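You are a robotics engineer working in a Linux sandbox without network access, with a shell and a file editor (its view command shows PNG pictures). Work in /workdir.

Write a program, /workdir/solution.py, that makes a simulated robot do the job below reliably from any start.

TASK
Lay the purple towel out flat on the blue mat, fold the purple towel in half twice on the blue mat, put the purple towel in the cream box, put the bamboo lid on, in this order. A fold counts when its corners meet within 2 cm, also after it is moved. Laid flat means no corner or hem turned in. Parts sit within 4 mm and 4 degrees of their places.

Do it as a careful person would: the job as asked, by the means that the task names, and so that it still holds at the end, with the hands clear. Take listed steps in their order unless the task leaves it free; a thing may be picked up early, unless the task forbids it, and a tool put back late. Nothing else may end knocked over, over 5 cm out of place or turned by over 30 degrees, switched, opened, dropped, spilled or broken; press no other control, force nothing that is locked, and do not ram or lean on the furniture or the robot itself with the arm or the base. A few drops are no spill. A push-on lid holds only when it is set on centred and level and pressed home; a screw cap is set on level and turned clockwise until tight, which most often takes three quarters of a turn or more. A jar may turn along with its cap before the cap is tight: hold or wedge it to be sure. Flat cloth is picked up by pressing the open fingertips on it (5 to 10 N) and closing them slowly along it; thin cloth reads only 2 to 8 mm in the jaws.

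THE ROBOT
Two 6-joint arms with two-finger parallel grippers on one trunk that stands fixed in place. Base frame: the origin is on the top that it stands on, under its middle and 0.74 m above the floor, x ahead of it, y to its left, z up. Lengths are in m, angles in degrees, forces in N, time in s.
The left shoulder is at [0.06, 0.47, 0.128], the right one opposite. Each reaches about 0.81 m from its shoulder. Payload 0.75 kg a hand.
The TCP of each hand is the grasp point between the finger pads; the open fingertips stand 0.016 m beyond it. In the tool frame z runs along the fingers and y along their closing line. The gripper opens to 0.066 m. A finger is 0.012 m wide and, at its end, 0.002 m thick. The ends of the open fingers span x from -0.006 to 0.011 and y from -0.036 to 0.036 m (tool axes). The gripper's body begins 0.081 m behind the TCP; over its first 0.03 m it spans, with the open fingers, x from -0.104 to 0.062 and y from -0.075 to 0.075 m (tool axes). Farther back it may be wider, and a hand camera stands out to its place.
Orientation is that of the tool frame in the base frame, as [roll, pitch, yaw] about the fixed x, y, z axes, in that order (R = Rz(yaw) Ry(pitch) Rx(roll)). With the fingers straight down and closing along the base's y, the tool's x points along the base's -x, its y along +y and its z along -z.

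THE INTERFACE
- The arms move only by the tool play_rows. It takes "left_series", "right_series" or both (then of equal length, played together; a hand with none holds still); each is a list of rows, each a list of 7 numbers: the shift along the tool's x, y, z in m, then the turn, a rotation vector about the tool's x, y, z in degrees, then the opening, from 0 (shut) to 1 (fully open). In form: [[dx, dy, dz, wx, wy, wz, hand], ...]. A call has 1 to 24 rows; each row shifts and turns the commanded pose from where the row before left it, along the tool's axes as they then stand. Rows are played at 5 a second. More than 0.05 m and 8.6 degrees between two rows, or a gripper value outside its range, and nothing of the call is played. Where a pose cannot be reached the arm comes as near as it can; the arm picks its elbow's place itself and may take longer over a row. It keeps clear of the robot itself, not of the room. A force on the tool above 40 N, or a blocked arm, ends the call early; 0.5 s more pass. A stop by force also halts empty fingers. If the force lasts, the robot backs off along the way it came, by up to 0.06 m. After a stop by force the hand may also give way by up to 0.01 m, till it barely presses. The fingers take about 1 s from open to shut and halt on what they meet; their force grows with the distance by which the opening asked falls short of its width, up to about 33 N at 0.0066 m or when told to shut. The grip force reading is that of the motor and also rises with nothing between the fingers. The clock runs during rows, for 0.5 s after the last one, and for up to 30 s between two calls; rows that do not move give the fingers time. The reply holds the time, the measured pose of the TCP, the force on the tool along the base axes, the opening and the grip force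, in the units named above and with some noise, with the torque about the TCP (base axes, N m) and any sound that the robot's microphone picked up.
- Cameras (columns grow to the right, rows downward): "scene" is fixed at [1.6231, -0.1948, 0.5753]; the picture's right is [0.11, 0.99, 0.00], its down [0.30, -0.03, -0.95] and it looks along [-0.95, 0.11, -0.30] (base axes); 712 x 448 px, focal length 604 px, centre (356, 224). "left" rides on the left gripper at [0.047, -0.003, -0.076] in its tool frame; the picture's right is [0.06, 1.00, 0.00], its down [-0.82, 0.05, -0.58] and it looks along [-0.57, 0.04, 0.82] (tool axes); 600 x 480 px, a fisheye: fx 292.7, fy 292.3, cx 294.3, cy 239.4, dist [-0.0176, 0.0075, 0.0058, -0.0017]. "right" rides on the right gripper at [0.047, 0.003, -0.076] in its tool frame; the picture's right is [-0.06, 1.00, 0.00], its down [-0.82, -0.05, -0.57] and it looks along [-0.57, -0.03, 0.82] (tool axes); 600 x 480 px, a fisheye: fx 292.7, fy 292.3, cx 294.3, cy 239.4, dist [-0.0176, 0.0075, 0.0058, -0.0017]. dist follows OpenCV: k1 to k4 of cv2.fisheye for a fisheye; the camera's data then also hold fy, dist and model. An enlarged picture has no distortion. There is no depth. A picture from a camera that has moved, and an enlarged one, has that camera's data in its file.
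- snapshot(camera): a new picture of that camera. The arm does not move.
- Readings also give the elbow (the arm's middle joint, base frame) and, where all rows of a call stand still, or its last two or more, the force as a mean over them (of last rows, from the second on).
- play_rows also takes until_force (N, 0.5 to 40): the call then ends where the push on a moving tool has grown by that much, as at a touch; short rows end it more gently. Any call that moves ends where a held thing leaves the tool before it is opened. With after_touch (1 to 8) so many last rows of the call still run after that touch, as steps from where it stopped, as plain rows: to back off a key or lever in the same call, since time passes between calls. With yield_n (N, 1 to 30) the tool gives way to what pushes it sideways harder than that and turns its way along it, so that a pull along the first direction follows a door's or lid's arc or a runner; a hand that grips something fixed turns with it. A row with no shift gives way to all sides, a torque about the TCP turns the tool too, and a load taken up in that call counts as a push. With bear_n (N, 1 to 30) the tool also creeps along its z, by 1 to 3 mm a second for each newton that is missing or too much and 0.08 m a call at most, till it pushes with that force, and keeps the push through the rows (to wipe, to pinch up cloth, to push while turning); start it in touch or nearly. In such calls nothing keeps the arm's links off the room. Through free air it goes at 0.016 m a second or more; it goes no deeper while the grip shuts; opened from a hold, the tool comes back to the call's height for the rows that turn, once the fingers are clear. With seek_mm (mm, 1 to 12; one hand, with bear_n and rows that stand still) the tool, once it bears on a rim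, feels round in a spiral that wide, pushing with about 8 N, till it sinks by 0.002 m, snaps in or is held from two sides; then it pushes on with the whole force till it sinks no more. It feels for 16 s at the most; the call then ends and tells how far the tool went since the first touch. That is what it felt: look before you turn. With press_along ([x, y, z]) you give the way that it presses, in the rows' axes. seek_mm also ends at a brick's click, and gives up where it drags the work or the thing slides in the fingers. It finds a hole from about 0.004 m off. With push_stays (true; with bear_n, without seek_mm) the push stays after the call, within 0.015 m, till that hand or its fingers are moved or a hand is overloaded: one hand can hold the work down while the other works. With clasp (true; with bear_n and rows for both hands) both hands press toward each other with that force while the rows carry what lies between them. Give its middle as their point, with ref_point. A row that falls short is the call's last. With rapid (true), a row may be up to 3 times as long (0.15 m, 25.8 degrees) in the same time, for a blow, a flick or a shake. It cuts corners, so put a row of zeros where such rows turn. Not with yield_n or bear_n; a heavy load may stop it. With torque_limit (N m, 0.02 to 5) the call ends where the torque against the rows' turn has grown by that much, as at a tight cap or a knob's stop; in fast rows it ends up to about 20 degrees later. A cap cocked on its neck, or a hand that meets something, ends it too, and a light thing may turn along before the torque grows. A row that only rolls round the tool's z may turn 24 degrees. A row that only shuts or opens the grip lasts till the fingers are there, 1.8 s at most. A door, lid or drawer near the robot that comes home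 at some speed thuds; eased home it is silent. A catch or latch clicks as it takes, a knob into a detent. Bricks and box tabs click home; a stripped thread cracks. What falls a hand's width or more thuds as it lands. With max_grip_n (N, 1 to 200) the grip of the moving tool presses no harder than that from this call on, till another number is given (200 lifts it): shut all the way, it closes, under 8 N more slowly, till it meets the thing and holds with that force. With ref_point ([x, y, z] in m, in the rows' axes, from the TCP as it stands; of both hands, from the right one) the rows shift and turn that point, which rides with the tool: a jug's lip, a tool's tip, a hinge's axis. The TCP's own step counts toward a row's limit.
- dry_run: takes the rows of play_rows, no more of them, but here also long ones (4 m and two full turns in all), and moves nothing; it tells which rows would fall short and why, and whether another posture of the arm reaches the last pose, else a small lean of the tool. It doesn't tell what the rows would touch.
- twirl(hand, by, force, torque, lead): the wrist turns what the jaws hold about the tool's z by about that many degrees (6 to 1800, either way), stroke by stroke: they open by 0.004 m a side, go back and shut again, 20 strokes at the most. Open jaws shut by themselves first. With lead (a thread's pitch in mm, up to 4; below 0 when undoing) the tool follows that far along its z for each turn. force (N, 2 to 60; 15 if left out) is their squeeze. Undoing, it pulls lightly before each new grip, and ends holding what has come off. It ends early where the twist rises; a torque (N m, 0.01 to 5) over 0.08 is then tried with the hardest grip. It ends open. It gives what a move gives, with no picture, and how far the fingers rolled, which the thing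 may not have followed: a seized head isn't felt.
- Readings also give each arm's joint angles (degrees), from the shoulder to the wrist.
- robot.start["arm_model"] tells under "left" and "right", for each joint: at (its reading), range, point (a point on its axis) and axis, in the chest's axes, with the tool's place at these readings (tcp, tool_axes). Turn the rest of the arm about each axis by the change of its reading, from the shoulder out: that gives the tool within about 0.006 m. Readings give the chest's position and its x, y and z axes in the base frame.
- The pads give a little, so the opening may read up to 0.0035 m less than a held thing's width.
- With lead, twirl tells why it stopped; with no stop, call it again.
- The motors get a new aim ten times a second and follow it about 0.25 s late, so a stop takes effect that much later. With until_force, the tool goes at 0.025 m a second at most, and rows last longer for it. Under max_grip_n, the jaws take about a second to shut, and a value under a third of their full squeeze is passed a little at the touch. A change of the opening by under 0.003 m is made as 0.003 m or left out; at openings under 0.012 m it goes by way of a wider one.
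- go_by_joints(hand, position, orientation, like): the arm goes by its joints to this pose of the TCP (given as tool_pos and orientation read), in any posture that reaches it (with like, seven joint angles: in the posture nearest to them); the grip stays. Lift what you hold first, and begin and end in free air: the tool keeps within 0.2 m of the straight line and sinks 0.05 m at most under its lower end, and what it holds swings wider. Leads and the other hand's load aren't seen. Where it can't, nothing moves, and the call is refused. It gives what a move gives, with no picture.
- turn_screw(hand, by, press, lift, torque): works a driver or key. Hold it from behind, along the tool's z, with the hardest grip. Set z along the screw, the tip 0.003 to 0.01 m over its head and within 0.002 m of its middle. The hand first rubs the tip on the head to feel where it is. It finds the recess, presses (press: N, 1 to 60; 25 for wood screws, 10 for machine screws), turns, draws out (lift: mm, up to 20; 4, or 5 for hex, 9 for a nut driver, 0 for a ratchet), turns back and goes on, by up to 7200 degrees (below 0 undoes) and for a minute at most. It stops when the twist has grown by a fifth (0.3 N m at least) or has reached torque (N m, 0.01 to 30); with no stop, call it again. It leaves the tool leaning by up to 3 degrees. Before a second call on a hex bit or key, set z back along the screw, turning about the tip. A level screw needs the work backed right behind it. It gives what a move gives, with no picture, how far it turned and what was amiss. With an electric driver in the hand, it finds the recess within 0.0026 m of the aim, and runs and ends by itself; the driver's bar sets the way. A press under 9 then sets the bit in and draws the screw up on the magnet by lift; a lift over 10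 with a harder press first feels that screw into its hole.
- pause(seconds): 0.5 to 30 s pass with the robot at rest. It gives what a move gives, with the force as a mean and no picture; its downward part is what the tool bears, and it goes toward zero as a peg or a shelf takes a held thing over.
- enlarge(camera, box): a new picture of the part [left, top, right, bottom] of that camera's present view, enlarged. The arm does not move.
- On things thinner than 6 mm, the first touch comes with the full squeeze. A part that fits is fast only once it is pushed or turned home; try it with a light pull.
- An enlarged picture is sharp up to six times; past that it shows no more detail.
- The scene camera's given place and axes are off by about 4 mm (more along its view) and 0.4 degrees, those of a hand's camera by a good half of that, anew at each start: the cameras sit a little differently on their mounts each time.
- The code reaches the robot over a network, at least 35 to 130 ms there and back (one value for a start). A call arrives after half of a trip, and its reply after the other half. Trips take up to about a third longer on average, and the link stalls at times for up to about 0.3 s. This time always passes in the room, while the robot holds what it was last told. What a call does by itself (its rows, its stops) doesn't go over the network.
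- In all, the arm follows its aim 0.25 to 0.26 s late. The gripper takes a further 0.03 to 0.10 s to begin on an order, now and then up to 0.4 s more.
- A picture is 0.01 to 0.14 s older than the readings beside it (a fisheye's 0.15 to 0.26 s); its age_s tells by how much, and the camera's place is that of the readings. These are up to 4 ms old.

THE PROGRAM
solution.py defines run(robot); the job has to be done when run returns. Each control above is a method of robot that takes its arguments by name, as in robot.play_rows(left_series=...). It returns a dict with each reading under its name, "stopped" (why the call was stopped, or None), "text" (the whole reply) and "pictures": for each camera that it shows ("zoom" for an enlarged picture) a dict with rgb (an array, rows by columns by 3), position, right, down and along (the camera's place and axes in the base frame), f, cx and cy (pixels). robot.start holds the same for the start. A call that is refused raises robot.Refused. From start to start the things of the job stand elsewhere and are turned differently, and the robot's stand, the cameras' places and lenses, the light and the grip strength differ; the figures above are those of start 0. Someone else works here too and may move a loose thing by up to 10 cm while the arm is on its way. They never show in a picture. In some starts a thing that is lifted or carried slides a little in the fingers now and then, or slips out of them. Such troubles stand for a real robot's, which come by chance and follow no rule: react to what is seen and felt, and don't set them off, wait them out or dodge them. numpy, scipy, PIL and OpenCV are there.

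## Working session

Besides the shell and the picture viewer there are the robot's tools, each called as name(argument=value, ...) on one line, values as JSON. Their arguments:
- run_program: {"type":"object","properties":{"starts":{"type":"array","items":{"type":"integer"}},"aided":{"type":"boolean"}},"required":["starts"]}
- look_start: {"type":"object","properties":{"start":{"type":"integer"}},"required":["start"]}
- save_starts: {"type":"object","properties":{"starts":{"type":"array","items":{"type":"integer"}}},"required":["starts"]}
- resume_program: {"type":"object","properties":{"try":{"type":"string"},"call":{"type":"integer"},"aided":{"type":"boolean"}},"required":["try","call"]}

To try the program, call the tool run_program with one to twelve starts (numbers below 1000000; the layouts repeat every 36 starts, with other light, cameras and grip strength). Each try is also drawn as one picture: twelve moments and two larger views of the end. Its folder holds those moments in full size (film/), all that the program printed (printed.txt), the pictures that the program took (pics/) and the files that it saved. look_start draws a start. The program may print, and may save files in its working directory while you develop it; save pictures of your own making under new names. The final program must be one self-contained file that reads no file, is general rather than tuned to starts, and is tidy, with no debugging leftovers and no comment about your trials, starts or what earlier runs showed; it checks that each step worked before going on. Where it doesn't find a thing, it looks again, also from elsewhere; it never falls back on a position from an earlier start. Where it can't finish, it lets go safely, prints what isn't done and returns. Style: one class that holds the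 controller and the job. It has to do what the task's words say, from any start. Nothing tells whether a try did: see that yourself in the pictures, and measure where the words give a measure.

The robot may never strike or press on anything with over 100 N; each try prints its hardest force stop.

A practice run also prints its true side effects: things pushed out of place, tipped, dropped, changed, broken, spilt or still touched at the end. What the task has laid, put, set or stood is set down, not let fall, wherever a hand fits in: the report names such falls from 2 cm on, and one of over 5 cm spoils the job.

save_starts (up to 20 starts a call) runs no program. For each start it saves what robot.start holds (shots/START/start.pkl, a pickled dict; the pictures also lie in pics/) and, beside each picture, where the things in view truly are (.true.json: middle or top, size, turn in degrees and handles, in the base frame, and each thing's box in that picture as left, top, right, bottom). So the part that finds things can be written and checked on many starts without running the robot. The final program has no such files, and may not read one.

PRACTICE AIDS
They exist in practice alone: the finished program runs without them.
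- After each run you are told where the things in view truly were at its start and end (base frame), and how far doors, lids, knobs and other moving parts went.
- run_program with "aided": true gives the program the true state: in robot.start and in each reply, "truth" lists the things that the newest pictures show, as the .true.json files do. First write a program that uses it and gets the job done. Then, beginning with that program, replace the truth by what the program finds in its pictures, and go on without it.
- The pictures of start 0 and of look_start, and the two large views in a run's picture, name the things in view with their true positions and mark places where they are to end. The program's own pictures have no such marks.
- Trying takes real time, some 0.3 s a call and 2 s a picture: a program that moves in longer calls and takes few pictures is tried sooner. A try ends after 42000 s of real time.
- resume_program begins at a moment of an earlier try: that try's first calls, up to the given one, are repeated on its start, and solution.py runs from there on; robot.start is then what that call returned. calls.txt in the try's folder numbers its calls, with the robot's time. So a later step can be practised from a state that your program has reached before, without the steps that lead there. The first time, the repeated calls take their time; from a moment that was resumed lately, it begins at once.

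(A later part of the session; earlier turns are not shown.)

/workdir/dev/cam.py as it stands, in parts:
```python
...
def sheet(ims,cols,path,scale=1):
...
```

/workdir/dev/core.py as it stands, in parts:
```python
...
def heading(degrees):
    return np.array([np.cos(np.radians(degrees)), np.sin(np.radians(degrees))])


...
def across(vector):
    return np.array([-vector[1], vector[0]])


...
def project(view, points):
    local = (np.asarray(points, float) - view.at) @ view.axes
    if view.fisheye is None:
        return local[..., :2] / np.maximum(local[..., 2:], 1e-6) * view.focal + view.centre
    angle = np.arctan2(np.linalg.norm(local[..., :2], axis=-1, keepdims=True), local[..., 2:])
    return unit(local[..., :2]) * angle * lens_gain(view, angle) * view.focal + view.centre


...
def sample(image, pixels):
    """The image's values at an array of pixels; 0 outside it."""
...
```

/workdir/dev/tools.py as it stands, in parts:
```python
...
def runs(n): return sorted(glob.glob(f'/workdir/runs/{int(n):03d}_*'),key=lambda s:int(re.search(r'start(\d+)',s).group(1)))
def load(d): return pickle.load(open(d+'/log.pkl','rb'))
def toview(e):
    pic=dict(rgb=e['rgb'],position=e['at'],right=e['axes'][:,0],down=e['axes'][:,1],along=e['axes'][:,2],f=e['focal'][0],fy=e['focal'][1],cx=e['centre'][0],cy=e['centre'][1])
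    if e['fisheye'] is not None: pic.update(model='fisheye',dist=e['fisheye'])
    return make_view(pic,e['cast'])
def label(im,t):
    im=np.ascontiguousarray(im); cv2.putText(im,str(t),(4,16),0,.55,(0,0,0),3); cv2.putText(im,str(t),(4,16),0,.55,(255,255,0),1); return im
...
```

run_program(starts=[10,11,12,13,14,15,16,17], aided=true)

```text
start 10: the program ran to its end; ended at 37 s after 49 calls; force stops 0; side effects: none; picture: runs/011_start10/film.png
truly, at the start (base frame, m): purple towel middle [0.308, 0.438, 0.022], its own corners [[0.32, 0.36, 0.003], [0.42, 0.476, 0.012], [0.198, 0.51, 0.003], [0.344, 0.369, 0.051]], 30% lying open; blue mat top [0.335, 0.105, 0.0], turned 90.0 degrees; cream box top [0.286, -0.207, 0.005], turned 109.0 degrees; cream box middle [0.286, -0.207, 0.028], turned 109.0 degrees; bamboo lid middle [0.302, -0.488, 0.017], turned 92.0 degrees
truly, at the end (base frame, m): purple towel middle [0.308, 0.438, 0.022], its own corners [[0.32, 0.36, 0.003], [0.42, 0.476, 0.012], [0.198, 0.51, 0.003], [0.344, 0.369, 0.051]], 30% lying open; blue mat top [0.335, 0.105, 0.0], turned 90.0 degrees; cream box middle [0.286, -0.207, 0.028], turned 109.0 degrees; bamboo lid middle [0.279, -0.191, 0.069], turned 109.0 degrees

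start 11: the program ran to its end; ended at 36 s after 49 calls; force stops 0; side effects: none; picture: runs/011_start11/film.png
truly, at the start (base frame, m): purple towel middle [0.387, 0.38, 0.024], its own corners [[0.365, 0.303, 0.003], [0.489, 0.385, 0.012], [0.289, 0.466, 0.003], [0.375, 0.287, 0.039]], 22% lying open; blue mat top [0.385, 0.055, 0.0], turned 90.0 degrees; cream box top [0.378, -0.266, 0.005], turned 78.0 degrees; cream box middle [0.378, -0.266, 0.028], turned 78.0 degrees; bamboo lid middle [0.325, -0.509, 0.017], turned 87.0 degrees
truly, at the end (base frame, m): purple towel middle [0.387, 0.38, 0.024], its own corners [[0.365, 0.303, 0.003], [0.489, 0.385, 0.012], [0.289, 0.466, 0.003], [0.375, 0.287, 0.039]], 22% lying open; blue mat top [0.385, 0.055, 0.0], turned 90.0 degrees; cream box middle [0.376, -0.264, 0.028], turned 77.0 degrees; bamboo lid middle [0.377, -0.266, 0.065], turned 77.0 degrees

start 12: the program ran to its end; ended at 38 s after 48 calls; force stops 0; side effects: none; picture: runs/011_start12/film.png
truly, at the start (base frame, m): purple towel middle [0.345, 0.416, 0.025], its own corners [[0.339, 0.338, 0.003], [0.447, 0.436, 0.011], [0.229, 0.486, 0.003], [0.366, 0.327, 0.046]], 23% lying open; blue mat top [0.335, 0.105, 0.0], turned 90.0 degrees; cream box top [0.269, -0.245, 0.005], turned 90.0 degrees; cream box middle [0.269, -0.245, 0.028], turned 90.0 degrees; bamboo lid middle [0.334, -0.474, 0.017], turned 90.0 degrees
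truly, at the end (base frame, m): purple towel middle [0.345, 0.416, 0.025], its own corners [[0.339, 0.338, 0.003], [0.447, 0.436, 0.011], [0.229, 0.486, 0.003], [0.366, 0.327, 0.046]], 23% lying open; blue mat top [0.335, 0.105, 0.0], turned 90.0 degrees; cream box middle [0.268, -0.243, 0.028], turned 90.0 degrees; bamboo lid middle [0.267, -0.244, 0.065], turned 90.0 degrees

start 13: the program ran to its end; ended at 43 s after 53 calls; force stops 0; side effects: none; picture: runs/011_start13/film.png
truly, at the start (base frame, m): purple towel middle [0.348, 0.484, 0.026], its own corners [[0.354, 0.401, 0.003], [0.447, 0.522, 0.008], [0.267, 0.506, 0.009], [0.381, 0.397, 0.047]], 21% lying open; blue mat top [0.385, 0.155, 0.0], turned 90.0 degrees; cream box top [0.379, -0.181, 0.005], turned 95.0 degrees; cream box middle [0.379, -0.181, 0.028], turned 95.0 degrees; bamboo lid middle [0.394, -0.43, 0.017], turned 88.0 degrees
truly, at the end (base frame, m): purple towel middle [0.348, 0.484, 0.026], its own corners [[0.354, 0.401, 0.003], [0.447, 0.522, 0.008], [0.267, 0.506, 0.009], [0.381, 0.397, 0.047]], 21% lying open; blue mat top [0.385, 0.155, 0.0], turned 90.0 degrees; cream box top [0.378, -0.179, 0.005], turned 95.0 degrees; cream box middle [0.378, -0.179, 0.028], turned 95.0 degrees; bamboo lid middle [0.379, -0.179, 0.065], turned 95.0 degrees

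start 14: the program ran to its end; ended at 37 s after 51 calls; force stops 0; side effects: none; picture: runs/011_start14/film.png
truly, at the start (base frame, m): purple towel middle [0.354, 0.377, 0.026], its own corners [[0.34, 0.299, 0.003], [0.458, 0.386, 0.01], [0.251, 0.445, 0.003], [0.368, 0.282, 0.04]], 23% lying open; blue mat top [0.385, 0.055, 0.0], turned 90.0 degrees; cream box top [0.372, -0.27, 0.005], turned 91.0 degrees; cream box middle [0.372, -0.27, 0.028], turned 91.0 degrees; bamboo lid middle [0.349, -0.54, 0.017], turned 93.0 degrees
truly, at the end (base frame, m): purple towel middle [0.354, 0.377, 0.026], its own corners [[0.34, 0.299, 0.003], [0.458, 0.386, 0.01], [0.251, 0.445, 0.003], [0.368, 0.282, 0.04]], 23% lying open; blue mat top [0.385, 0.055, 0.0], turned 90.0 degrees; cream box middle [0.371, -0.268, 0.028], turned 91.0 degrees; bamboo lid middle [0.37, -0.269, 0.065], turned 91.0 degrees

start 15: the program ran to its end; ended at 39 s after 51 calls; force stops 0; side effects: none; picture: runs/011_start15/film.png
truly, at the start (base frame, m): purple towel middle [0.318, 0.472, 0.026], its own corners [[0.321, 0.391, 0.003], [0.42, 0.501, 0.01], [0.205, 0.516, 0.003], [0.35, 0.383, 0.045]], 23% lying open; blue mat top [0.385, 0.105, 0.0], turned 90.0 degrees; cream box middle [0.316, -0.211, 0.028], turned 66.0 degrees; bamboo lid middle [0.333, -0.477, 0.017], turned 93.0 degrees
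truly, at the end (base frame, m): purple towel middle [0.318, 0.472, 0.026], its own corners [[0.321, 0.391, 0.003], [0.42, 0.501, 0.01], [0.205, 0.516, 0.003], [0.35, 0.383, 0.045]], 23% lying open; blue mat top [0.385, 0.105, 0.0], turned 90.0 degrees; cream box middle [0.301, -0.215, 0.028], turned 66.0 degrees; bamboo lid middle [0.314, -0.207, 0.072], turned 66.0 degrees

start 16: the program ran to its end; ended at 37 s after 49 calls; force stops 0; side effects: none; picture: runs/011_start16/film.png
truly, at the start (base frame, m): purple towel middle [0.318, 0.486, 0.02], its own corners [[0.312, 0.407, 0.003], [0.441, 0.487, 0.009], [0.239, 0.565, 0.003], [0.274, 0.401, 0.003]], 32% lying open; blue mat top [0.385, 0.155, 0.0], turned 90.0 degrees; cream box top [0.332, -0.167, 0.005], turned 106.0 degrees; cream box middle [0.332, -0.167, 0.028], turned 106.0 degrees; bamboo lid middle [0.332, -0.438, 0.017], turned 92.0 degrees
truly, at the end (base frame, m): purple towel middle [0.318, 0.486, 0.02], its own corners [[0.312, 0.407, 0.003], [0.441, 0.487, 0.009], [0.239, 0.565, 0.003], [0.274, 0.401, 0.003]], 32% lying open; blue mat top [0.385, 0.155, 0.0], turned 90.0 degrees; cream box top [0.331, -0.165, 0.005], turned 106.0 degrees; cream box middle [0.331, -0.165, 0.028], turned 106.0 degrees; bamboo lid middle [0.33, -0.164, 0.065], turned 106.0 degrees

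start 17: the program ran to its end; ended at 36 s after 51 calls; force stops 0; side effects: none; picture: runs/011_start17/film.png
truly, at the start (base frame, m): purple towel middle [0.42, 0.399, 0.021], its own corners [[0.401, 0.322, 0.003], [0.536, 0.391, 0.01], [0.342, 0.484, 0.003], [0.422, 0.305, 0.048]], 31% lying open; blue mat top [0.385, 0.055, 0.0], turned 90.0 degrees; cream box top [0.336, -0.264, 0.005], turned 93.0 degrees; cream box middle [0.336, -0.264, 0.028], turned 93.0 degrees; bamboo lid middle [0.338, -0.518, 0.017], turned 81.0 degrees
truly, at the end (base frame, m): purple towel middle [0.42, 0.399, 0.021], its own corners [[0.401, 0.322, 0.003], [0.536, 0.391, 0.01], [0.342, 0.484, 0.003], [0.422, 0.305, 0.048]], 31% lying open; blue mat top [0.385, 0.055, 0.0], turned 90.0 degrees; cream box middle [0.335, -0.262, 0.028], turned 93.0 degrees; bamboo lid middle [0.337, -0.263, 0.065], turned 93.0 degrees
```

```bash
cd /workdir; for s in 10 11 12 15; do echo == $s; grep LID runs/011_start$s/log.txt | cut -c1-170; done; grep look runs/011_start1[05]/log.txt | grep right| cut -c17-150;  cat > /tmp/v.py <<'E'
exec(open('/workdir/dev/tools.py').read())
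ims=[]
for d in [runs(11)[i] for i in (0,3,5)]:
    V,C=load(d)
    R=[e for e in V if e['name']=='right']
    for e in (R[1],R[3],R[4],R[5],R[6]): ims.append(label(cv2.resize(e['rgb'],(320,256),interpolation=cv2.INTER_AREA),d[-7:]+' #'+str(e['call'])))
z=[cv2.resize(cv2.imread(d+'/zoom.png')[...,::-1],(800,400)) for d in runs(11)[:2]]
sheet(ims,5,'/workdir/view/a.png')
a=cv2.imread('/workdir/view/a.png'); cv2.imwrite('/workdir/view/a.png',np.vstack([a[:,:1600],np.hstack(z)[...,::-1]]))
E
python3 /tmp/v.py
```

```text
== 10
  LID gripped ([0.302, -0.486, 0.017], 92.0, 0) ([0.286, -0.207, 0.028], 109.0, 0) [ 0.3013 -0.4866  0.0155  1.9209 -0.1262  0.0792]
  LID lifted ([0.299, -0.489, 0.094], 92.0, 1) ([0.286, -0.207, 0.028], 109.0, 0) [ 0.298  -0.4875  0.0915  2.1708 -1.4325 -0.0684]
  LID over ([0.289, -0.207, 0.103], 108.0, 1) ([0.286, -0.207, 0.028], 109.0, 0) [ 0.2882 -0.2085  0.1005 19.0538  0.2016 -0.1137]
  LID above ([0.288, -0.204, 0.072], 108.0, 3) ([0.286, -0.207, 0.028], 109.0, 0) [ 0.2874 -0.2043  0.0808 20.3012  0.7881  0.7605]
  LID down ([0.285, -0.207, 0.069], 108.0, 2) ([0.286, -0.207, 0.028], 109.0, 0) [ 0.2831 -0.2077  0.0644 20.2596 -0.0104  0.039 ]
  LID wiggle ([0.285, -0.207, 0.069], 109.0, 2) ([0.286, -0.207, 0.028], 109.0, 0) [ 0.2831 -0.2069  0.063  20.3261 -0.8221 -0.3699]
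  LID wiggle ([0.285, -0.207, 0.069], 109.0, 2) ([0.286, -0.207, 0.028], 109.0, 0) [ 0.2832 -0.2069  0.063  20.3401 -0.5168 -0.0434]
  LID wiggle ([0.285, -0.207, 0.069], 109.0, 2) ([0.286, -0.207, 0.028], 109.0, 0) [ 0.2831 -0.207   0.063  20.2415 -0.41   -0.3216]
  LID wiggle ([0.285, -0.206, 0.069], 109.0, 2) ([0.286, -0.207, 0.028], 109.0, 0) [ 0.2831 -0.207   0.063  20.2411 -0.4445 -0.2277]
  LID end ([0.279, -0.191, 0.069], 109.0, 2) ([0.286, -0.207, 0.028], 109.0, 0) [ 0.2726 -0.2104  0.2979 18.0641 -1.8396 -2.1856]
== 11
  LID gripped ([0.325, -0.51, 0.017], 87.0, 0) ([0.378, -0.266, 0.028], 78.0, 0) [ 0.3252 -0.5077  0.015  -2.8894  0.1216  0.0132]
  LID lifted ([0.32, -0.509, 0.093], 88.0, 1) ([0.378, -0.266, 0.028], 78.0, 0) [ 0.3203 -0.5075  0.0902 -2.8786 -1.5711  0.1986]
  LID over ([0.38, -0.267, 0.101], 79.0, 0) ([0.378, -0.266, 0.028], 78.0, 0) [  0.3794  -0.2673   0.0996 -12.0164  -0.2843   0.0714]
  LID corner in ([0.383, -0.261, 0.082], 77.0, 6) ([0.378, -0.266, 0.028], 78.0, 0) [  0.3826  -0.26     0.0813 -13.4171   5.1504   3.3028]
  LID slid ([0.372, -0.268, 0.083], 78.0, 6) ([0.375, -0.266, 0.028], 78.0, 0) [  0.3712  -0.267    0.0821 -12.8274   4.9911   3.2991]
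  LID down ([0.368, -0.273, 0.069], 78.0, 0) ([0.369, -0.271, 0.028], 78.0, 0) [  0.3668  -0.2715   0.0676 -13.0438   0.2028   0.2965]
  LID wiggle ([0.383, -0.266, 0.069], 77.0, 0) ([0.382, -0.267, 0.028], 77.0, 0) [  0.3821  -0.2656   0.0675 -13.2481  -0.2469  -0.3229]
  LID wiggle ([0.378, -0.267, 0.067], 77.0, 0) ([0.38, -0.267, 0.028], 77.0, 0) [  0.3782  -0.2657   0.0658 -13.5456  -0.075   -0.4747]
  LID wiggle ([0.375, -0.262, 0.068], 77.0, 1) ([0.376, -0.264, 0.028], 77.0, 0) [  0.3743  -0.2608   0.0667 -13.6456  -0.0986  -0.5747]
  LID wiggle ([0.377, -0.266, 0.067], 77.0, 0) ([0.376, -0.264, 0.028], 77.0, 0) [  0.3762  -0.265    0.0655 -13.4468  -0.149   -0.3513]
  LID end ([0.377, -0.266, 0.065], 77.0, 0) ([0.376, -0.264, 0.028], 77.0, 0) [  0.3617  -0.2653   0.318  -11.6492   0.2377   0.1286]
== 12
  LID gripped ([0.334, -0.479, 0.017], 90.0, 0) ([0.269, -0.245, 0.028], 90.0, 0) [ 0.334  -0.4753  0.0148 -0.4843 -0.1033 -0.1798]
  LID lifted ([0.329, -0.478, 0.095], 90.0, 1) ([0.269, -0.245, 0.028], 90.0, 0) [ 0.3293 -0.4761  0.0909 -0.7163 -1.705  -1.568 ]
  LID over ([0.268, -0.246, 0.103], 90.0, 1) ([0.269, -0.245, 0.028], 90.0, 0) [ 0.2697 -0.2458  0.1004 -0.0703 -0.1295 -0.1206]
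  LID above ([0.269, -0.244, 0.076], 90.0, 2) ([0.269, -0.245, 0.028], 90.0, 0) [ 0.2707 -0.2439  0.0741 -0.2872  0.3002  0.1133]
  LID down ([0.268, -0.244, 0.067], 90.0, 1) ([0.269, -0.244, 0.028], 90.0, 0) [ 0.2699 -0.2442  0.0643  0.116  -0.1975  0.0053]
  LID wiggle ([0.272, -0.244, 0.065], 90.0, 0) ([0.27, -0.245, 0.028], 90.0, 0) [ 0.2728 -0.2436  0.0623  0.4194 -0.6953 -0.0062]
  LID wiggle ([0.269, -0.246, 0.065], 90.0, 0) ([0.27, -0.244, 0.028], 90.0, 0) [ 0.2711 -0.2453  0.0619  0.1162 -0.2979  0.2051]
  LID wiggle ([0.267, -0.242, 0.065], 90.0, 0) ([0.269, -0.243, 0.028], 90.0, 0) [ 0.2689 -0.2418  0.0618 -0.1835 -0.2002 -0.1868]
  LID wiggle ([0.267, -0.244, 0.065], 90.0, 0) ([0.268, -0.243, 0.028], 90.0, 0) [ 0.2683 -0.2432  0.0614  0.1165 -0.2977  0.1051]
  LID end ([0.267, -0.244, 0.065], 90.0, 0) ([0.268, -0.243, 0.028], 90.0, 0) [ 0.2521 -0.2491  0.3131 -0.7682 -0.2774 -0.1415]
== 15
  LID gripped ([0.334, -0.486, 0.017], 93.0, 0) ([0.316, -0.211, 0.028], 66.0, 0) [ 0.3329 -0.4767  0.0148  2.9899  0.1018 -0.0643]
  LID lifted ([0.331, -0.486, 0.086], 92.0, 1) ([0.316, -0.211, 0.028], 66.0, 0) [ 0.3299 -0.4761  0.089   2.8726 -1.8054  0.046 ]
  LID over ([0.318, -0.212, 0.096], 65.0, 4) ([0.316, -0.211, 0.028], 66.0, 0) [  0.3183  -0.2131   0.1023 -23.9397   0.6715   0.3167]
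  LID corner in ([0.323, -0.207, 0.082], 67.0, 10) ([0.316, -0.211, 0.028], 66.0, 0) [  0.3223  -0.208    0.0863 -23.0993   5.5456   1.9421]
  LID slid ([0.311, -0.212, 0.085], 67.0, 10) ([0.309, -0.213, 0.028], 66.0, 0) [  0.3107  -0.2132   0.0885 -23.3809   5.8993   2.2201]
  LID down ([0.306, -0.214, 0.072], 66.0, 11) ([0.301, -0.215, 0.028], 66.0, 0) [  0.3038  -0.2142   0.0762 -22.8634   0.461    0.7263]
  LID wiggle ([0.322, -0.211, 0.073], 66.0, 9) ([0.301, -0.215, 0.028], 66.0, 0) [  0.3201  -0.2109   0.0774 -22.5574  -0.0444   0.8093]
  LID wiggle ([0.321, -0.211, 0.073], 66.0, 9) ([0.301, -0.215, 0.028], 66.0, 0) [  0.3198  -0.211    0.0771 -23.1629   0.4663   0.7428]
  LID wiggle ([0.315, -0.205, 0.073], 66.0, 9) ([0.301, -0.215, 0.028], 66.0, 0) [  0.3137  -0.2055   0.077  -23.0632   0.4253   0.6453]
  LID wiggle ([0.312, -0.209, 0.073], 66.0, 9) ([0.301, -0.215, 0.028], 66.0, 0) [  0.3105  -0.2091   0.0762 -22.5626   0.4401   0.9329]
  LID end ([0.314, -0.207, 0.072], 66.0, 0) ([0.301, -0.215, 0.028], 66.0, 0) [  0.3002  -0.2034   0.3152 -25.6334   0.1069   0.1212]
/log.txt:#3 look right 2 False 0 [0. 0. 0.] [0. 0. 0.] pose [ 0.386 -0.632  0.244 -0.307 -1.397  0.607]
/log.txt:#6 look right 4 True [   0.95  476.   1053.  ] [1.1 1.2 2.8] [-2.  -1.2 -1.2] pose [ 0.24  -0.329  0.328 -1.015  0.702 -2.198
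/log.txt:#9 look right 6 True [   0.96  562.   1203.  ] [0.5 0.6 1.1] [-2.3 -0.6 -1.2] pose [ 0.369 -0.331  0.334 -0.661 -0.257 -0.304
/log.txt:#12 look right 8 True [   0.94  503.   1250.  ] [ 1.8  1.1 -0.6] [-1.8 -1.5 -1.1] pose [ 0.27  -0.213  0.318 19.744  0.798  0
/log.txt:#16 look right 9 True [   0.95  369.   1035.  ] [ 1.6  0.1 -1.7] [-1.8 -1.4  0.5] pose [ 0.285 -0.21   0.095 20.433 -0.591 -0
/log.txt:#18 look right 10 True [  0.99 244.   498.  ] [ 0.  -1.2 -0.7] [-2.2  0.5 -0.8] pose [ 0.281 -0.488  0.28   1.033 -2.294  0.1
/log.txt:#20 look right 11 False 0 [ 0.  -1.2 -0.7] [-2.2  0.5 -0.8] pose [ 0.305 -0.489  0.075  1.658  0.896 -0.294]
/log.txt:#22 look right 12 False 0 [ 0.  -1.2 -0.7] [-2.2  0.5 -0.8] pose [ 0.302 -0.487  0.018  2.032  0.176 -0.109]
/log.txt:#24 look right 13 False 0 [ 0.  -1.2 -0.7] [-2.2  0.5 -0.8] pose [ 0.301 -0.487  0.016  1.921 -0.126  0.079]
/log.txt:#26 look right 14 False 0 [ 0.  -1.2 -0.7] [-2.2  0.5 -0.8] pose [ 0.298 -0.487  0.092  2.171 -1.432 -0.068]
/log.txt:#30 look right 15 True [  0.93 290.   695.  ] [ 2.6 -1.2 -1.7] [-1.6 -1.4  0.4] pose [ 0.288 -0.208  0.1   19.054  0.202 -0.1
/log.txt:#48 look right 23 True [   0.96  430.   1093.  ] [ 2.3  1.  -6.5] [-1.8 -1.6 -1. ] pose [ 0.273 -0.21   0.298 18.064 -1.84  -
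/log.txt:#3 look right 2 False 0 [0. 0. 0.] [0. 0. 0.] pose [ 0.379 -0.642  0.201 -0.309 -1.496  0.708]
/log.txt:#6 look right 4 True [   0.97  557.   1157.  ] [-2.6  8.1  8.6] [-0.3 -3.5  1.7] pose [ 0.237 -0.324  0.335  1.91   2.987 -0.
/log.txt:#9 look right 6 True [   0.96  464.   1023.  ] [-2.2  6.2  6.2] [-1.3 -3.4  1.6] pose [ 0.372 -0.329  0.332 -0.339  0.431 -0.
/log.txt:#12 look right 8 True [   0.96  600.   1281.  ] [-2.3  9.1  0.5] [-0.1 -3.5  1.6] pose [  0.298  -0.203   0.314 -23.317  -0.0
/log.txt:#16 look right 9 True [  0.93 254.   575.  ] [-2.   7.1 -0.3] [-0.4 -3.6  3. ] pose [  0.316  -0.214   0.096 -22.571   0.065 
/log.txt:#18 look right 10 False [  0.29  62.   665.  ] [-2.   7.1 -0.3] [-0.4 -3.6  3. ] pose [ 0.318 -0.475  0.278  2.685 -0.415  0.
/log.txt:#20 look right 11 False 0 [-2.   7.1 -0.3] [-0.4 -3.6  3. ] pose [ 0.333 -0.477  0.077  3.095  0.69   0.162]
/log.txt:#23 look right 12 False 0 [-2.   7.1 -0.3] [-0.4 -3.6  3. ] pose [ 0.333 -0.478  0.016  2.691  0.094  0.154]
/log.txt:#25 look right 13 False 0 [-2.   7.1 -0.3] [-0.4 -3.6  3. ] pose [ 0.333 -0.477  0.015  2.99   0.102 -0.064]
/log.txt:#27 look right 14 False 0 [-2.   7.1 -0.3] [-0.4 -3.6  3. ] pose [ 0.33  -0.476  0.089  2.873 -1.805  0.046]
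/log.txt:#31 look right 15 True [  0.95 388.   874.  ] [-1.   5.8  0.7] [-0.1 -3.8  3.2] pose [  0.318  -0.213   0.102 -23.94    0.671
/log.txt:#50 look right 24 True [   0.96  521.   1188.  ] [-2.3  9.  -3.1] [-0.  -3.5  1.6] pose [  0.3    -0.203   0.315 -25.633   0.
```

View /workdir/view/a.png

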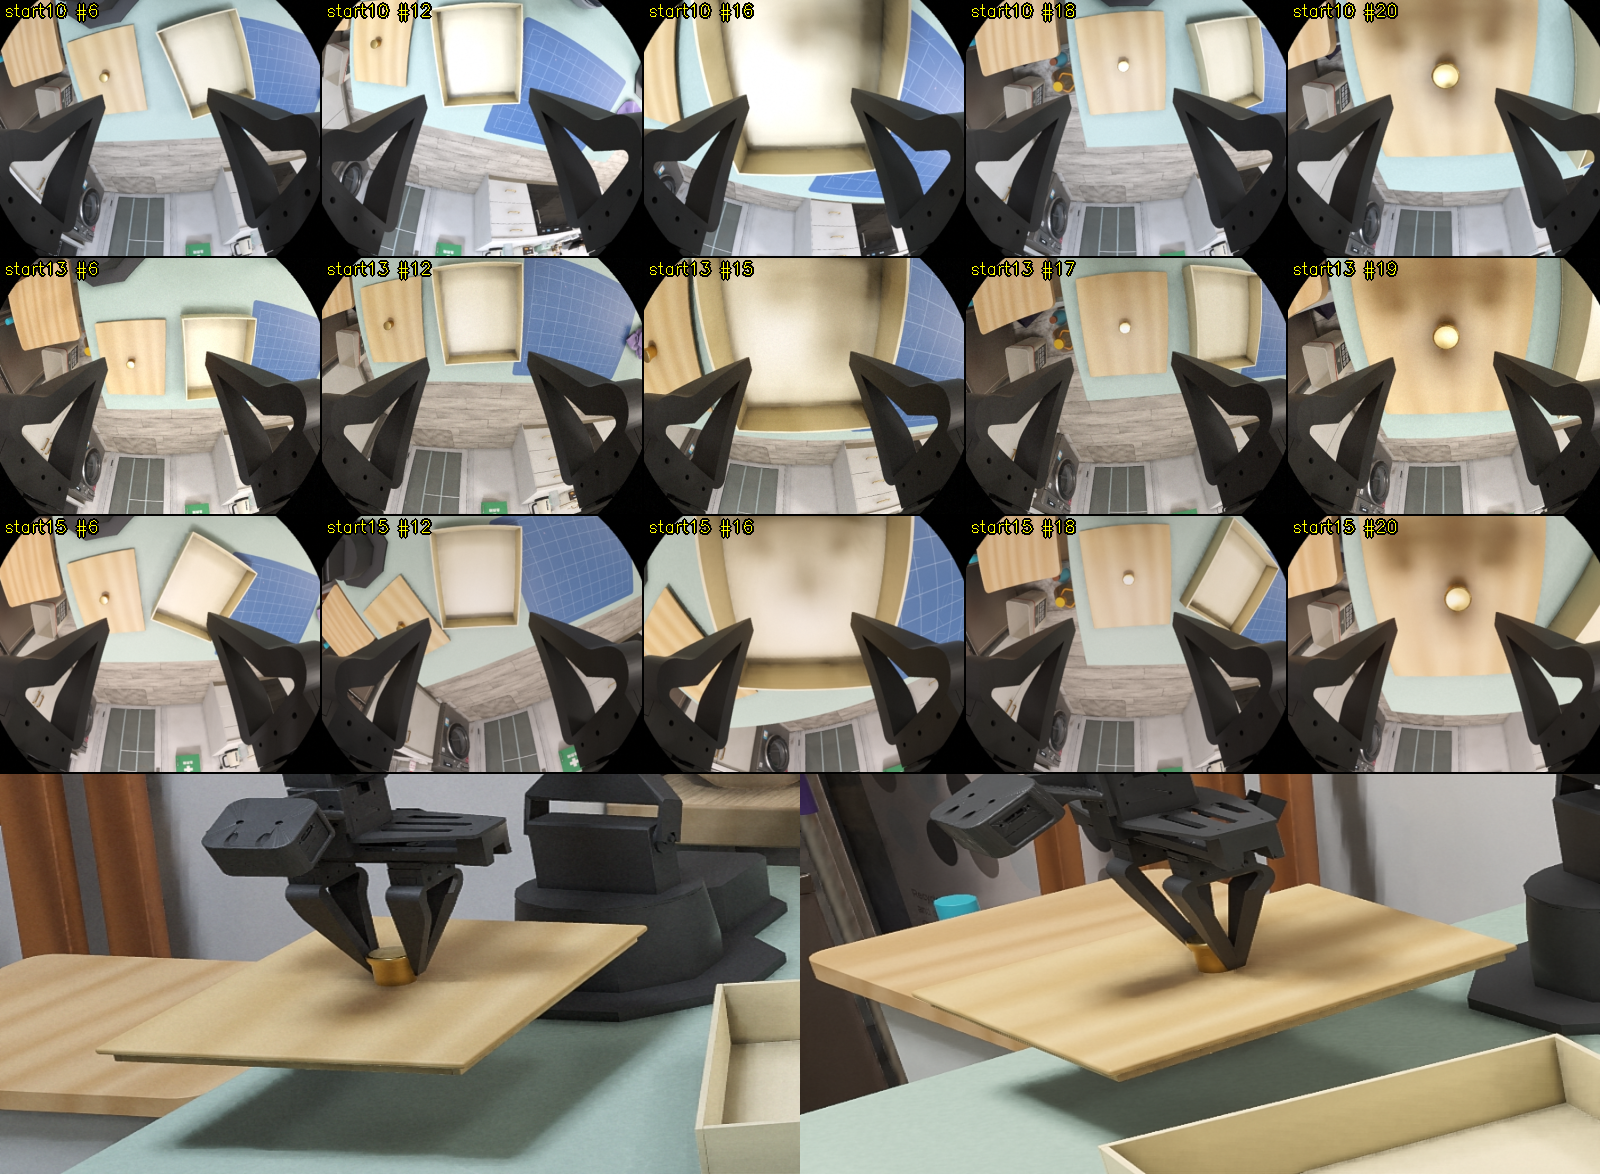

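```bash
cd /workdir; grep -v look runs/011_start10/log.txt | sed -n '10,60p' | grep -E "^#.*\|r" | tail -11 | cut -c1-210; cat > /tmp/v.py <<'E'
exec(open('/workdir/dev/tools.py').read())
off=np.arange(-.014,.0081,.002)
print('off   ',(off*1000).round())
for d in [runs(11)[i] for i in (0,3,5)]:
    V,C=load(d)
    R=[e for e in V if e['name']=='right']
    for nm,e,z in (('cream box',R[3],.055),('bamboo lid',R[5],.011)):
        t=[t for t in e['truth'] if t['name']==nm and 'centre' in t][0]; c=np.array(t['centre'][:2]); u=heading(t['yaw']-90); v=across(u); w=toview(e)
        for s,(n,h,a,l) in dict(far=(u,.124,v,.06),left=(v,.099,u,.08),right=(-v,.099,u,.08)).items():
            if nm=='bamboo lid' and s!='left': continue
            xy=c+n*(h+off[:,None,None])+a*np.linspace(-l,l,30)[None,:,None]
            px=project(w,np.concatenate([xy,np.full(xy.shape[:2]+(1,),z)],-1))
            print(d[-2:],nm[:5],s[:4],'W',(sample(w.red-w.blue,px).mean(1)*100).round().astype(int),'L',sample(w.rgb[...,1],px).mean(1).round().astype(int))
E
python3 /tmp/v.py
```

```text
#29 t25.0 w5 n1 |r [0.2856, -0.2073, 0.1182] [178.2, -0.7, -161.3] F[-5.1, -7.2, -4.1] o0.0225 g27.7 
#32 t26.2 w4 n1 |r [0.2863, -0.2033, 0.0997] [177.3, 0.2, -160.9] F[1.3, 0.5, 1.5] o0.0258 g2.2 
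#33 t27.1 w5 n1 |r [0.2864, -0.2029, 0.0994] [177.1, 0.6, -160.4] F[3.9, 3.9, 12.1] o0.0249 g27.8 
#34 t27.9 w5 n1 |r [0.2855, -0.2046, 0.0985] [177.4, 0.3, -160.2] F[6.7, 4.4, 15.0] o0.0249 g28.0 
#36 t28.8 w5 n1 |r [0.2815, -0.2078, 0.0821] [177.8, -0.7, -160.2] F[3.8, 3.1, 19.2] o0.0225 g27.1 
#38 t29.7 w6 n1 |r [0.2817, -0.2069, 0.0807] [177.9, -1.6, -160.1] F[-8.3, -8.7, 21.1] o0.0222 g28.1 
#40 t30.6 w5 n1 |r [0.2817, -0.207, 0.0807] [177.7, -1.2, -160.1] F[4.8, 3.4, 19.1] o0.0222 g27.6 
#42 t31.5 w5 n1 |r [0.2816, -0.207, 0.0807] [178.0, -1.2, -160.2] F[-1.4, -10.5, 18.6] o0.0222 g28.5 
#44 t32.4 w6 n1 |r [0.2816, -0.207, 0.0807] [177.9, -1.2, -160.2] F[2.5, 3.2, 18.5] o0.0222 g27.9 
#46 t35.1 w16 n1 |r [0.2823, -0.2079, 0.0813] [177.9, -1.1, -160.3] F[-0.6, -0.6, 0.5] o0.066 g0.2 
#47 t37.1 w9 n7 |r [0.2708, -0.2108, 0.3204] [179.3, -3.4, -160.9] F[-4.3, -5.9, -7.1] o0.066 g0.0 
off    [-14. -12. -10.  -8.  -6.  -4.  -2.   0.   2.   4.   6.   8.]
10 cream far W [ 46  45  45  42  33  20  10   0  -9 -14 -16 -16] L [180 184 186 186 196 242 253 232 211 212 214 214]
10 cream left W [ 26  28  29  28  27  23  15   5 -17 -41 -48 -50] L [198 202 207 213 216 228 252 234 137 119 124 131]
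10 cream righ W [39 40 39 37 30 18  9  2 -3 -5 -5 -5] L [189 194 200 205 213 249 255 231 222 223 224 226]
10 bambo left W [34 34 35 35 35 34 27 13  0 -5 -5 -5] L [206 205 204 204 203 203 202 198 203 206 207 209]
13 cream far W [46 45 44 42 34 21 11  4 -1 -3 -4 -4] L [162 167 169 169 175 213 234 209 195 197 199 199]
13 cream left W [ 30  33  33  33  31  25  15   2 -20 -41 -47 -47] L [158 162 167 171 175 184 219 211 130 118 120 121]
13 cream righ W [35 37 38 36 31 20 10  3 -2 -4 -5 -5] L [172 177 181 185 189 212 230 193 177 179 180 181]
13 bambo left W [35 35 36 36 37 36 30 15  1 -4 -5 -5] L [177 176 176 175 174 174 174 168 173 174 175 176]
15 cream far W [46 45 44 41 32 19  8  2 -1 -3 -4 -4] L [143 147 149 149 154 187 216 208 195 195 196 197]
15 cream left W [ 30  36  36  35  31  22  11   0 -15 -27 -32 -33] L [152 153 158 161 165 180 207 195 150 140 140 139]
15 cream righ W [28 32 33 32 28 20 11  4 -1 -3 -4 -4] L [164 165 170 173 176 191 208 193 179 179 180 181]
15 bambo left W [24 24 24 25 26 27 28 29 30 31 31 32] L [188 188 188 188 186 184 183 181 180 179 178 178]
```

```bash
cd /workdir; cat runs/00[4-9]*/log.txt runs/01*/log.txt 2>/dev/null | grep -o -E "stopped.*" | sed -E 's/[0-9.]+//g' | sort | uniq -c | sort -rn | head; python3 - <<'E'
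import pickle,glob,re,json,numpy as np
seen=set()
for f in glob.glob('/workdir/runs/00[5-8]*/log.pkl'):
    V,C=pickle.load(open(f,'rb'))
    for n,k,r in C:
        s=r.get('stopped')
        if s:
            key=re.sub(r'[0-9.]+|left|right','',s)[:70]
            if key not in seen: seen.add(key); print(s[:300])
print(list(C[3][2].keys()))
for n in range(36):
    T=[]
    for f in glob.glob(f'/workdir/shots/{n}/pics/*.true.json'): T+=json.load(open(f))['things']
    m=[t for t in T if t['name']=='blue mat'][0]['top']; b=[t for t in T if t['name']=='cream box'][0]; c=np.array(b.get('centre',b.get('top'))[:2]); a=np.radians(b['yaw']-90)
    u=np.array([np.cos(a),np.sin(a)]);v=np.array([-u[1],u[0]]); p=c+.099*v+.124*u; q=c+.099*v-.124*u
    print(n,m[:2],'far',p.round(3),'near',q.round(3),'gap',round(max(p[1],q[1])-m[1]+.23,3),end=' | ' if n%2==0 else '\n')
E
grep -h "TOWEL hang" -B2 runs/008*/log.txt | grep -E "TOWEL|\|l" | cut -c1-125
```

```text
      5 stopped in row  (left hand): the held thing left the tool; the commanded pose is now the 
      1 stopped in row  (right hand): the held thing left the tool; the commanded pose is now the
      1 stopped in row  (right hand): the force on the tool passed its limit at  N (the readin
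      1 stopped in row  (right hand): the force on the tool changed by as much as was asked; the 
      1 stopped in row  (left hand): the force on the tool passed its limit at  N (the readings
stopped in row 4 (left hand): the held thing left the tool; the commanded pose is now the measured one
stopped in row 10 (right hand): the force on the tool passed its limit at 40 N (the readings are from after the stop); the commanded pose is now the measured one
['stopped', 'taken', 'truth']
0 [0.335, 0.105] far [ 0.437 -0.12 ] near [ 0.19  -0.141] gap 0.005 | 1 [0.335, 0.155] far [ 0.454 -0.073] near [ 0.207 -0.081] gap 0.002
2 [0.385, 0.155] far [ 0.485 -0.07 ] near [ 0.238 -0.096] gap 0.005 | 3 [0.335, 0.055] far [ 0.417 -0.165] near [ 0.171 -0.199] gap 0.01
4 [0.385, 0.055] far [ 0.499 -0.213] near [ 0.256 -0.161] gap 0.014 | 5 [0.335, 0.105] far [ 0.419 -0.155] near [ 0.172 -0.129] gap -0.004
6 [0.385, 0.055] far [ 0.404 -0.14 ] near [ 0.17  -0.221] gap 0.035 | 7 [0.385, 0.055] far [ 0.459 -0.167] near [ 0.212 -0.141] gap 0.034
8 [0.335, 0.105] far [ 0.465 -0.136] near [ 0.217 -0.119] gap 0.006 | 9 [0.385, 0.155] far [ 0.486 -0.089] near [ 0.238 -0.102] gap -0.014
10 [0.335, 0.105] far [ 0.371 -0.073] near [ 0.137 -0.154] gap 0.052 | 11 [0.385, 0.055] far [ 0.52  -0.195] near [ 0.277 -0.143] gap 0.032
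12 [0.335, 0.105] far [ 0.393 -0.146] near [ 0.145 -0.146] gap -0.021 | 13 [0.385, 0.155] far [ 0.494 -0.072] near [ 0.247 -0.093] gap 0.003
14 [0.385, 0.055] far [ 0.494 -0.169] near [ 0.246 -0.173] gap 0.006 | 15 [0.385, 0.105] far [ 0.47  -0.171] near [ 0.243 -0.07 ] gap 0.055
16 [0.385, 0.155] far [ 0.424 -0.038] near [ 0.186 -0.106] gap 0.037 | 17 [0.385, 0.055] far [ 0.455 -0.159] near [ 0.207 -0.172] gap 0.016
18 [0.385, 0.055] far [ 0.513 -0.184] near [ 0.266 -0.158] gap 0.017 | 19 [0.385, 0.055] far [ 0.49  -0.185] near [ 0.244 -0.155] gap 0.02
20 [0.385, 0.055] far [ 0.453 -0.206] near [ 0.205 -0.202] gap -0.027 | 21 [0.385, 0.155] far [ 0.462 -0.106] near [ 0.214 -0.102] gap -0.027
22 [0.385, 0.055] far [ 0.512 -0.201] near [ 0.265 -0.18 ] gap -0.005 | 23 [0.385, 0.055] far [ 0.5   -0.182] near [ 0.252 -0.199] gap -0.007
24 [0.385, 0.155] far [ 0.466 -0.076] near [ 0.218 -0.08 ] gap -0.001 | 25 [0.385, 0.155] far [ 0.481 -0.072] near [ 0.233 -0.068] gap 0.007
26 [0.385, 0.155] far [ 0.497 -0.072] near [ 0.249 -0.072] gap 0.003 | 27 [0.385, 0.155] far [ 0.461 -0.09 ] near [ 0.217 -0.043] gap 0.032
28 [0.385, 0.055] far [ 0.431 -0.152] near [ 0.185 -0.182] gap 0.023 | 29 [0.335, 0.105] far [ 0.479 -0.172] near [ 0.248 -0.083] gap 0.042
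30 [0.385, 0.155] far [ 0.485 -0.1  ] near [ 0.238 -0.074] gap 0.001 | 31 [0.335, 0.105] far [ 0.424 -0.157] near [ 0.185 -0.093] gap 0.032
32 [0.385, 0.155] far [ 0.459 -0.073] near [ 0.211 -0.056] gap 0.019 | 33 [0.335, 0.105] far [ 0.431 -0.161] near [ 0.191 -0.101] gap 0.024
34 [0.385, 0.055] far [ 0.522 -0.205] near [ 0.275 -0.184] gap -0.009 | 35 [0.385, 0.155] far [ 0.46  -0.028] near [ 0.232 -0.125] gap 0.047
#12 t18.0 w9 n1 |l [0.2954, 0.0526, 0.5077] [-140.9, -41.5, -111.8] F[0.4, -1.1, 1.4] o0.0028 g33.6 
   TOWEL hang [[0.297, -0.015, 0.174], [0.306, 0.066, 0.485], [0.273, -0.007, 0.275], [0.252, -0.039, 0.065]] open 0.15 top 0
#12 t21.6 w11 n2 |l [0.2913, 0.0628, 0.5029] [-141.0, -37.6, -114.5] F[-3.7, 7.6, -10.2] o0.0022 g25.9 
   TOWEL hang [[0.311, 0.031, 0.171], [0.299, 0.089, 0.493], [0.257, -0.006, 0.281], [0.244, -0.043, 0.071]] open 0.16 top 0.
#12 t21.7 w13 n2 |l [0.2948, 0.0654, 0.4968] [-145.8, -39.2, -108.1] F[-2.5, 6.5, -8.4] o0.0036 g32.7 
   TOWEL hang [[0.251, 0.001, 0.173], [0.299, 0.07, 0.477], [0.258, 0.035, 0.274], [0.243, -0.069, 0.077]] open 0.14 top 0.51
#12 t21.6 w9 n1 |l [0.2941, 0.0591, 0.5053] [-141.7, -39.8, -112.7] F[-4.4, 10.3, -13.0] o0.007 g10.1 
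   TOWEL hang [[0.287, -0.001, 0.173], [0.3, 0.08, 0.49], [0.275, -0.003, 0.288], [0.285, -0.028, 0.07]] open 0.15 top 0.52 {
#12 t19.9 w11 n2 |l [0.3016, 0.0615, 0.5056] [-145.3, -42.3, -108.4] F[-2.5, 4.2, -5.3] o0.0034 g8.6 
   TOWEL hang [[0.314, -0.025, 0.181], [0.308, 0.065, 0.488], [0.288, -0.019, 0.291], [0.29, -0.038, 0.078]] open 0.15 top 0.
#12 t17.2 w9 n2 |l [0.296, 0.0639, 0.5039] [-145.7, -39.0, -105.7] F[1.7, -1.4, 5.7] o0.0028 g33.2 
   TOWEL hang [[0.285, -0.012, 0.188], [0.296, 0.07, 0.496], [0.274, -0.016, 0.283], [0.276, -0.004, 0.075]] open 0.13 top 0.
```

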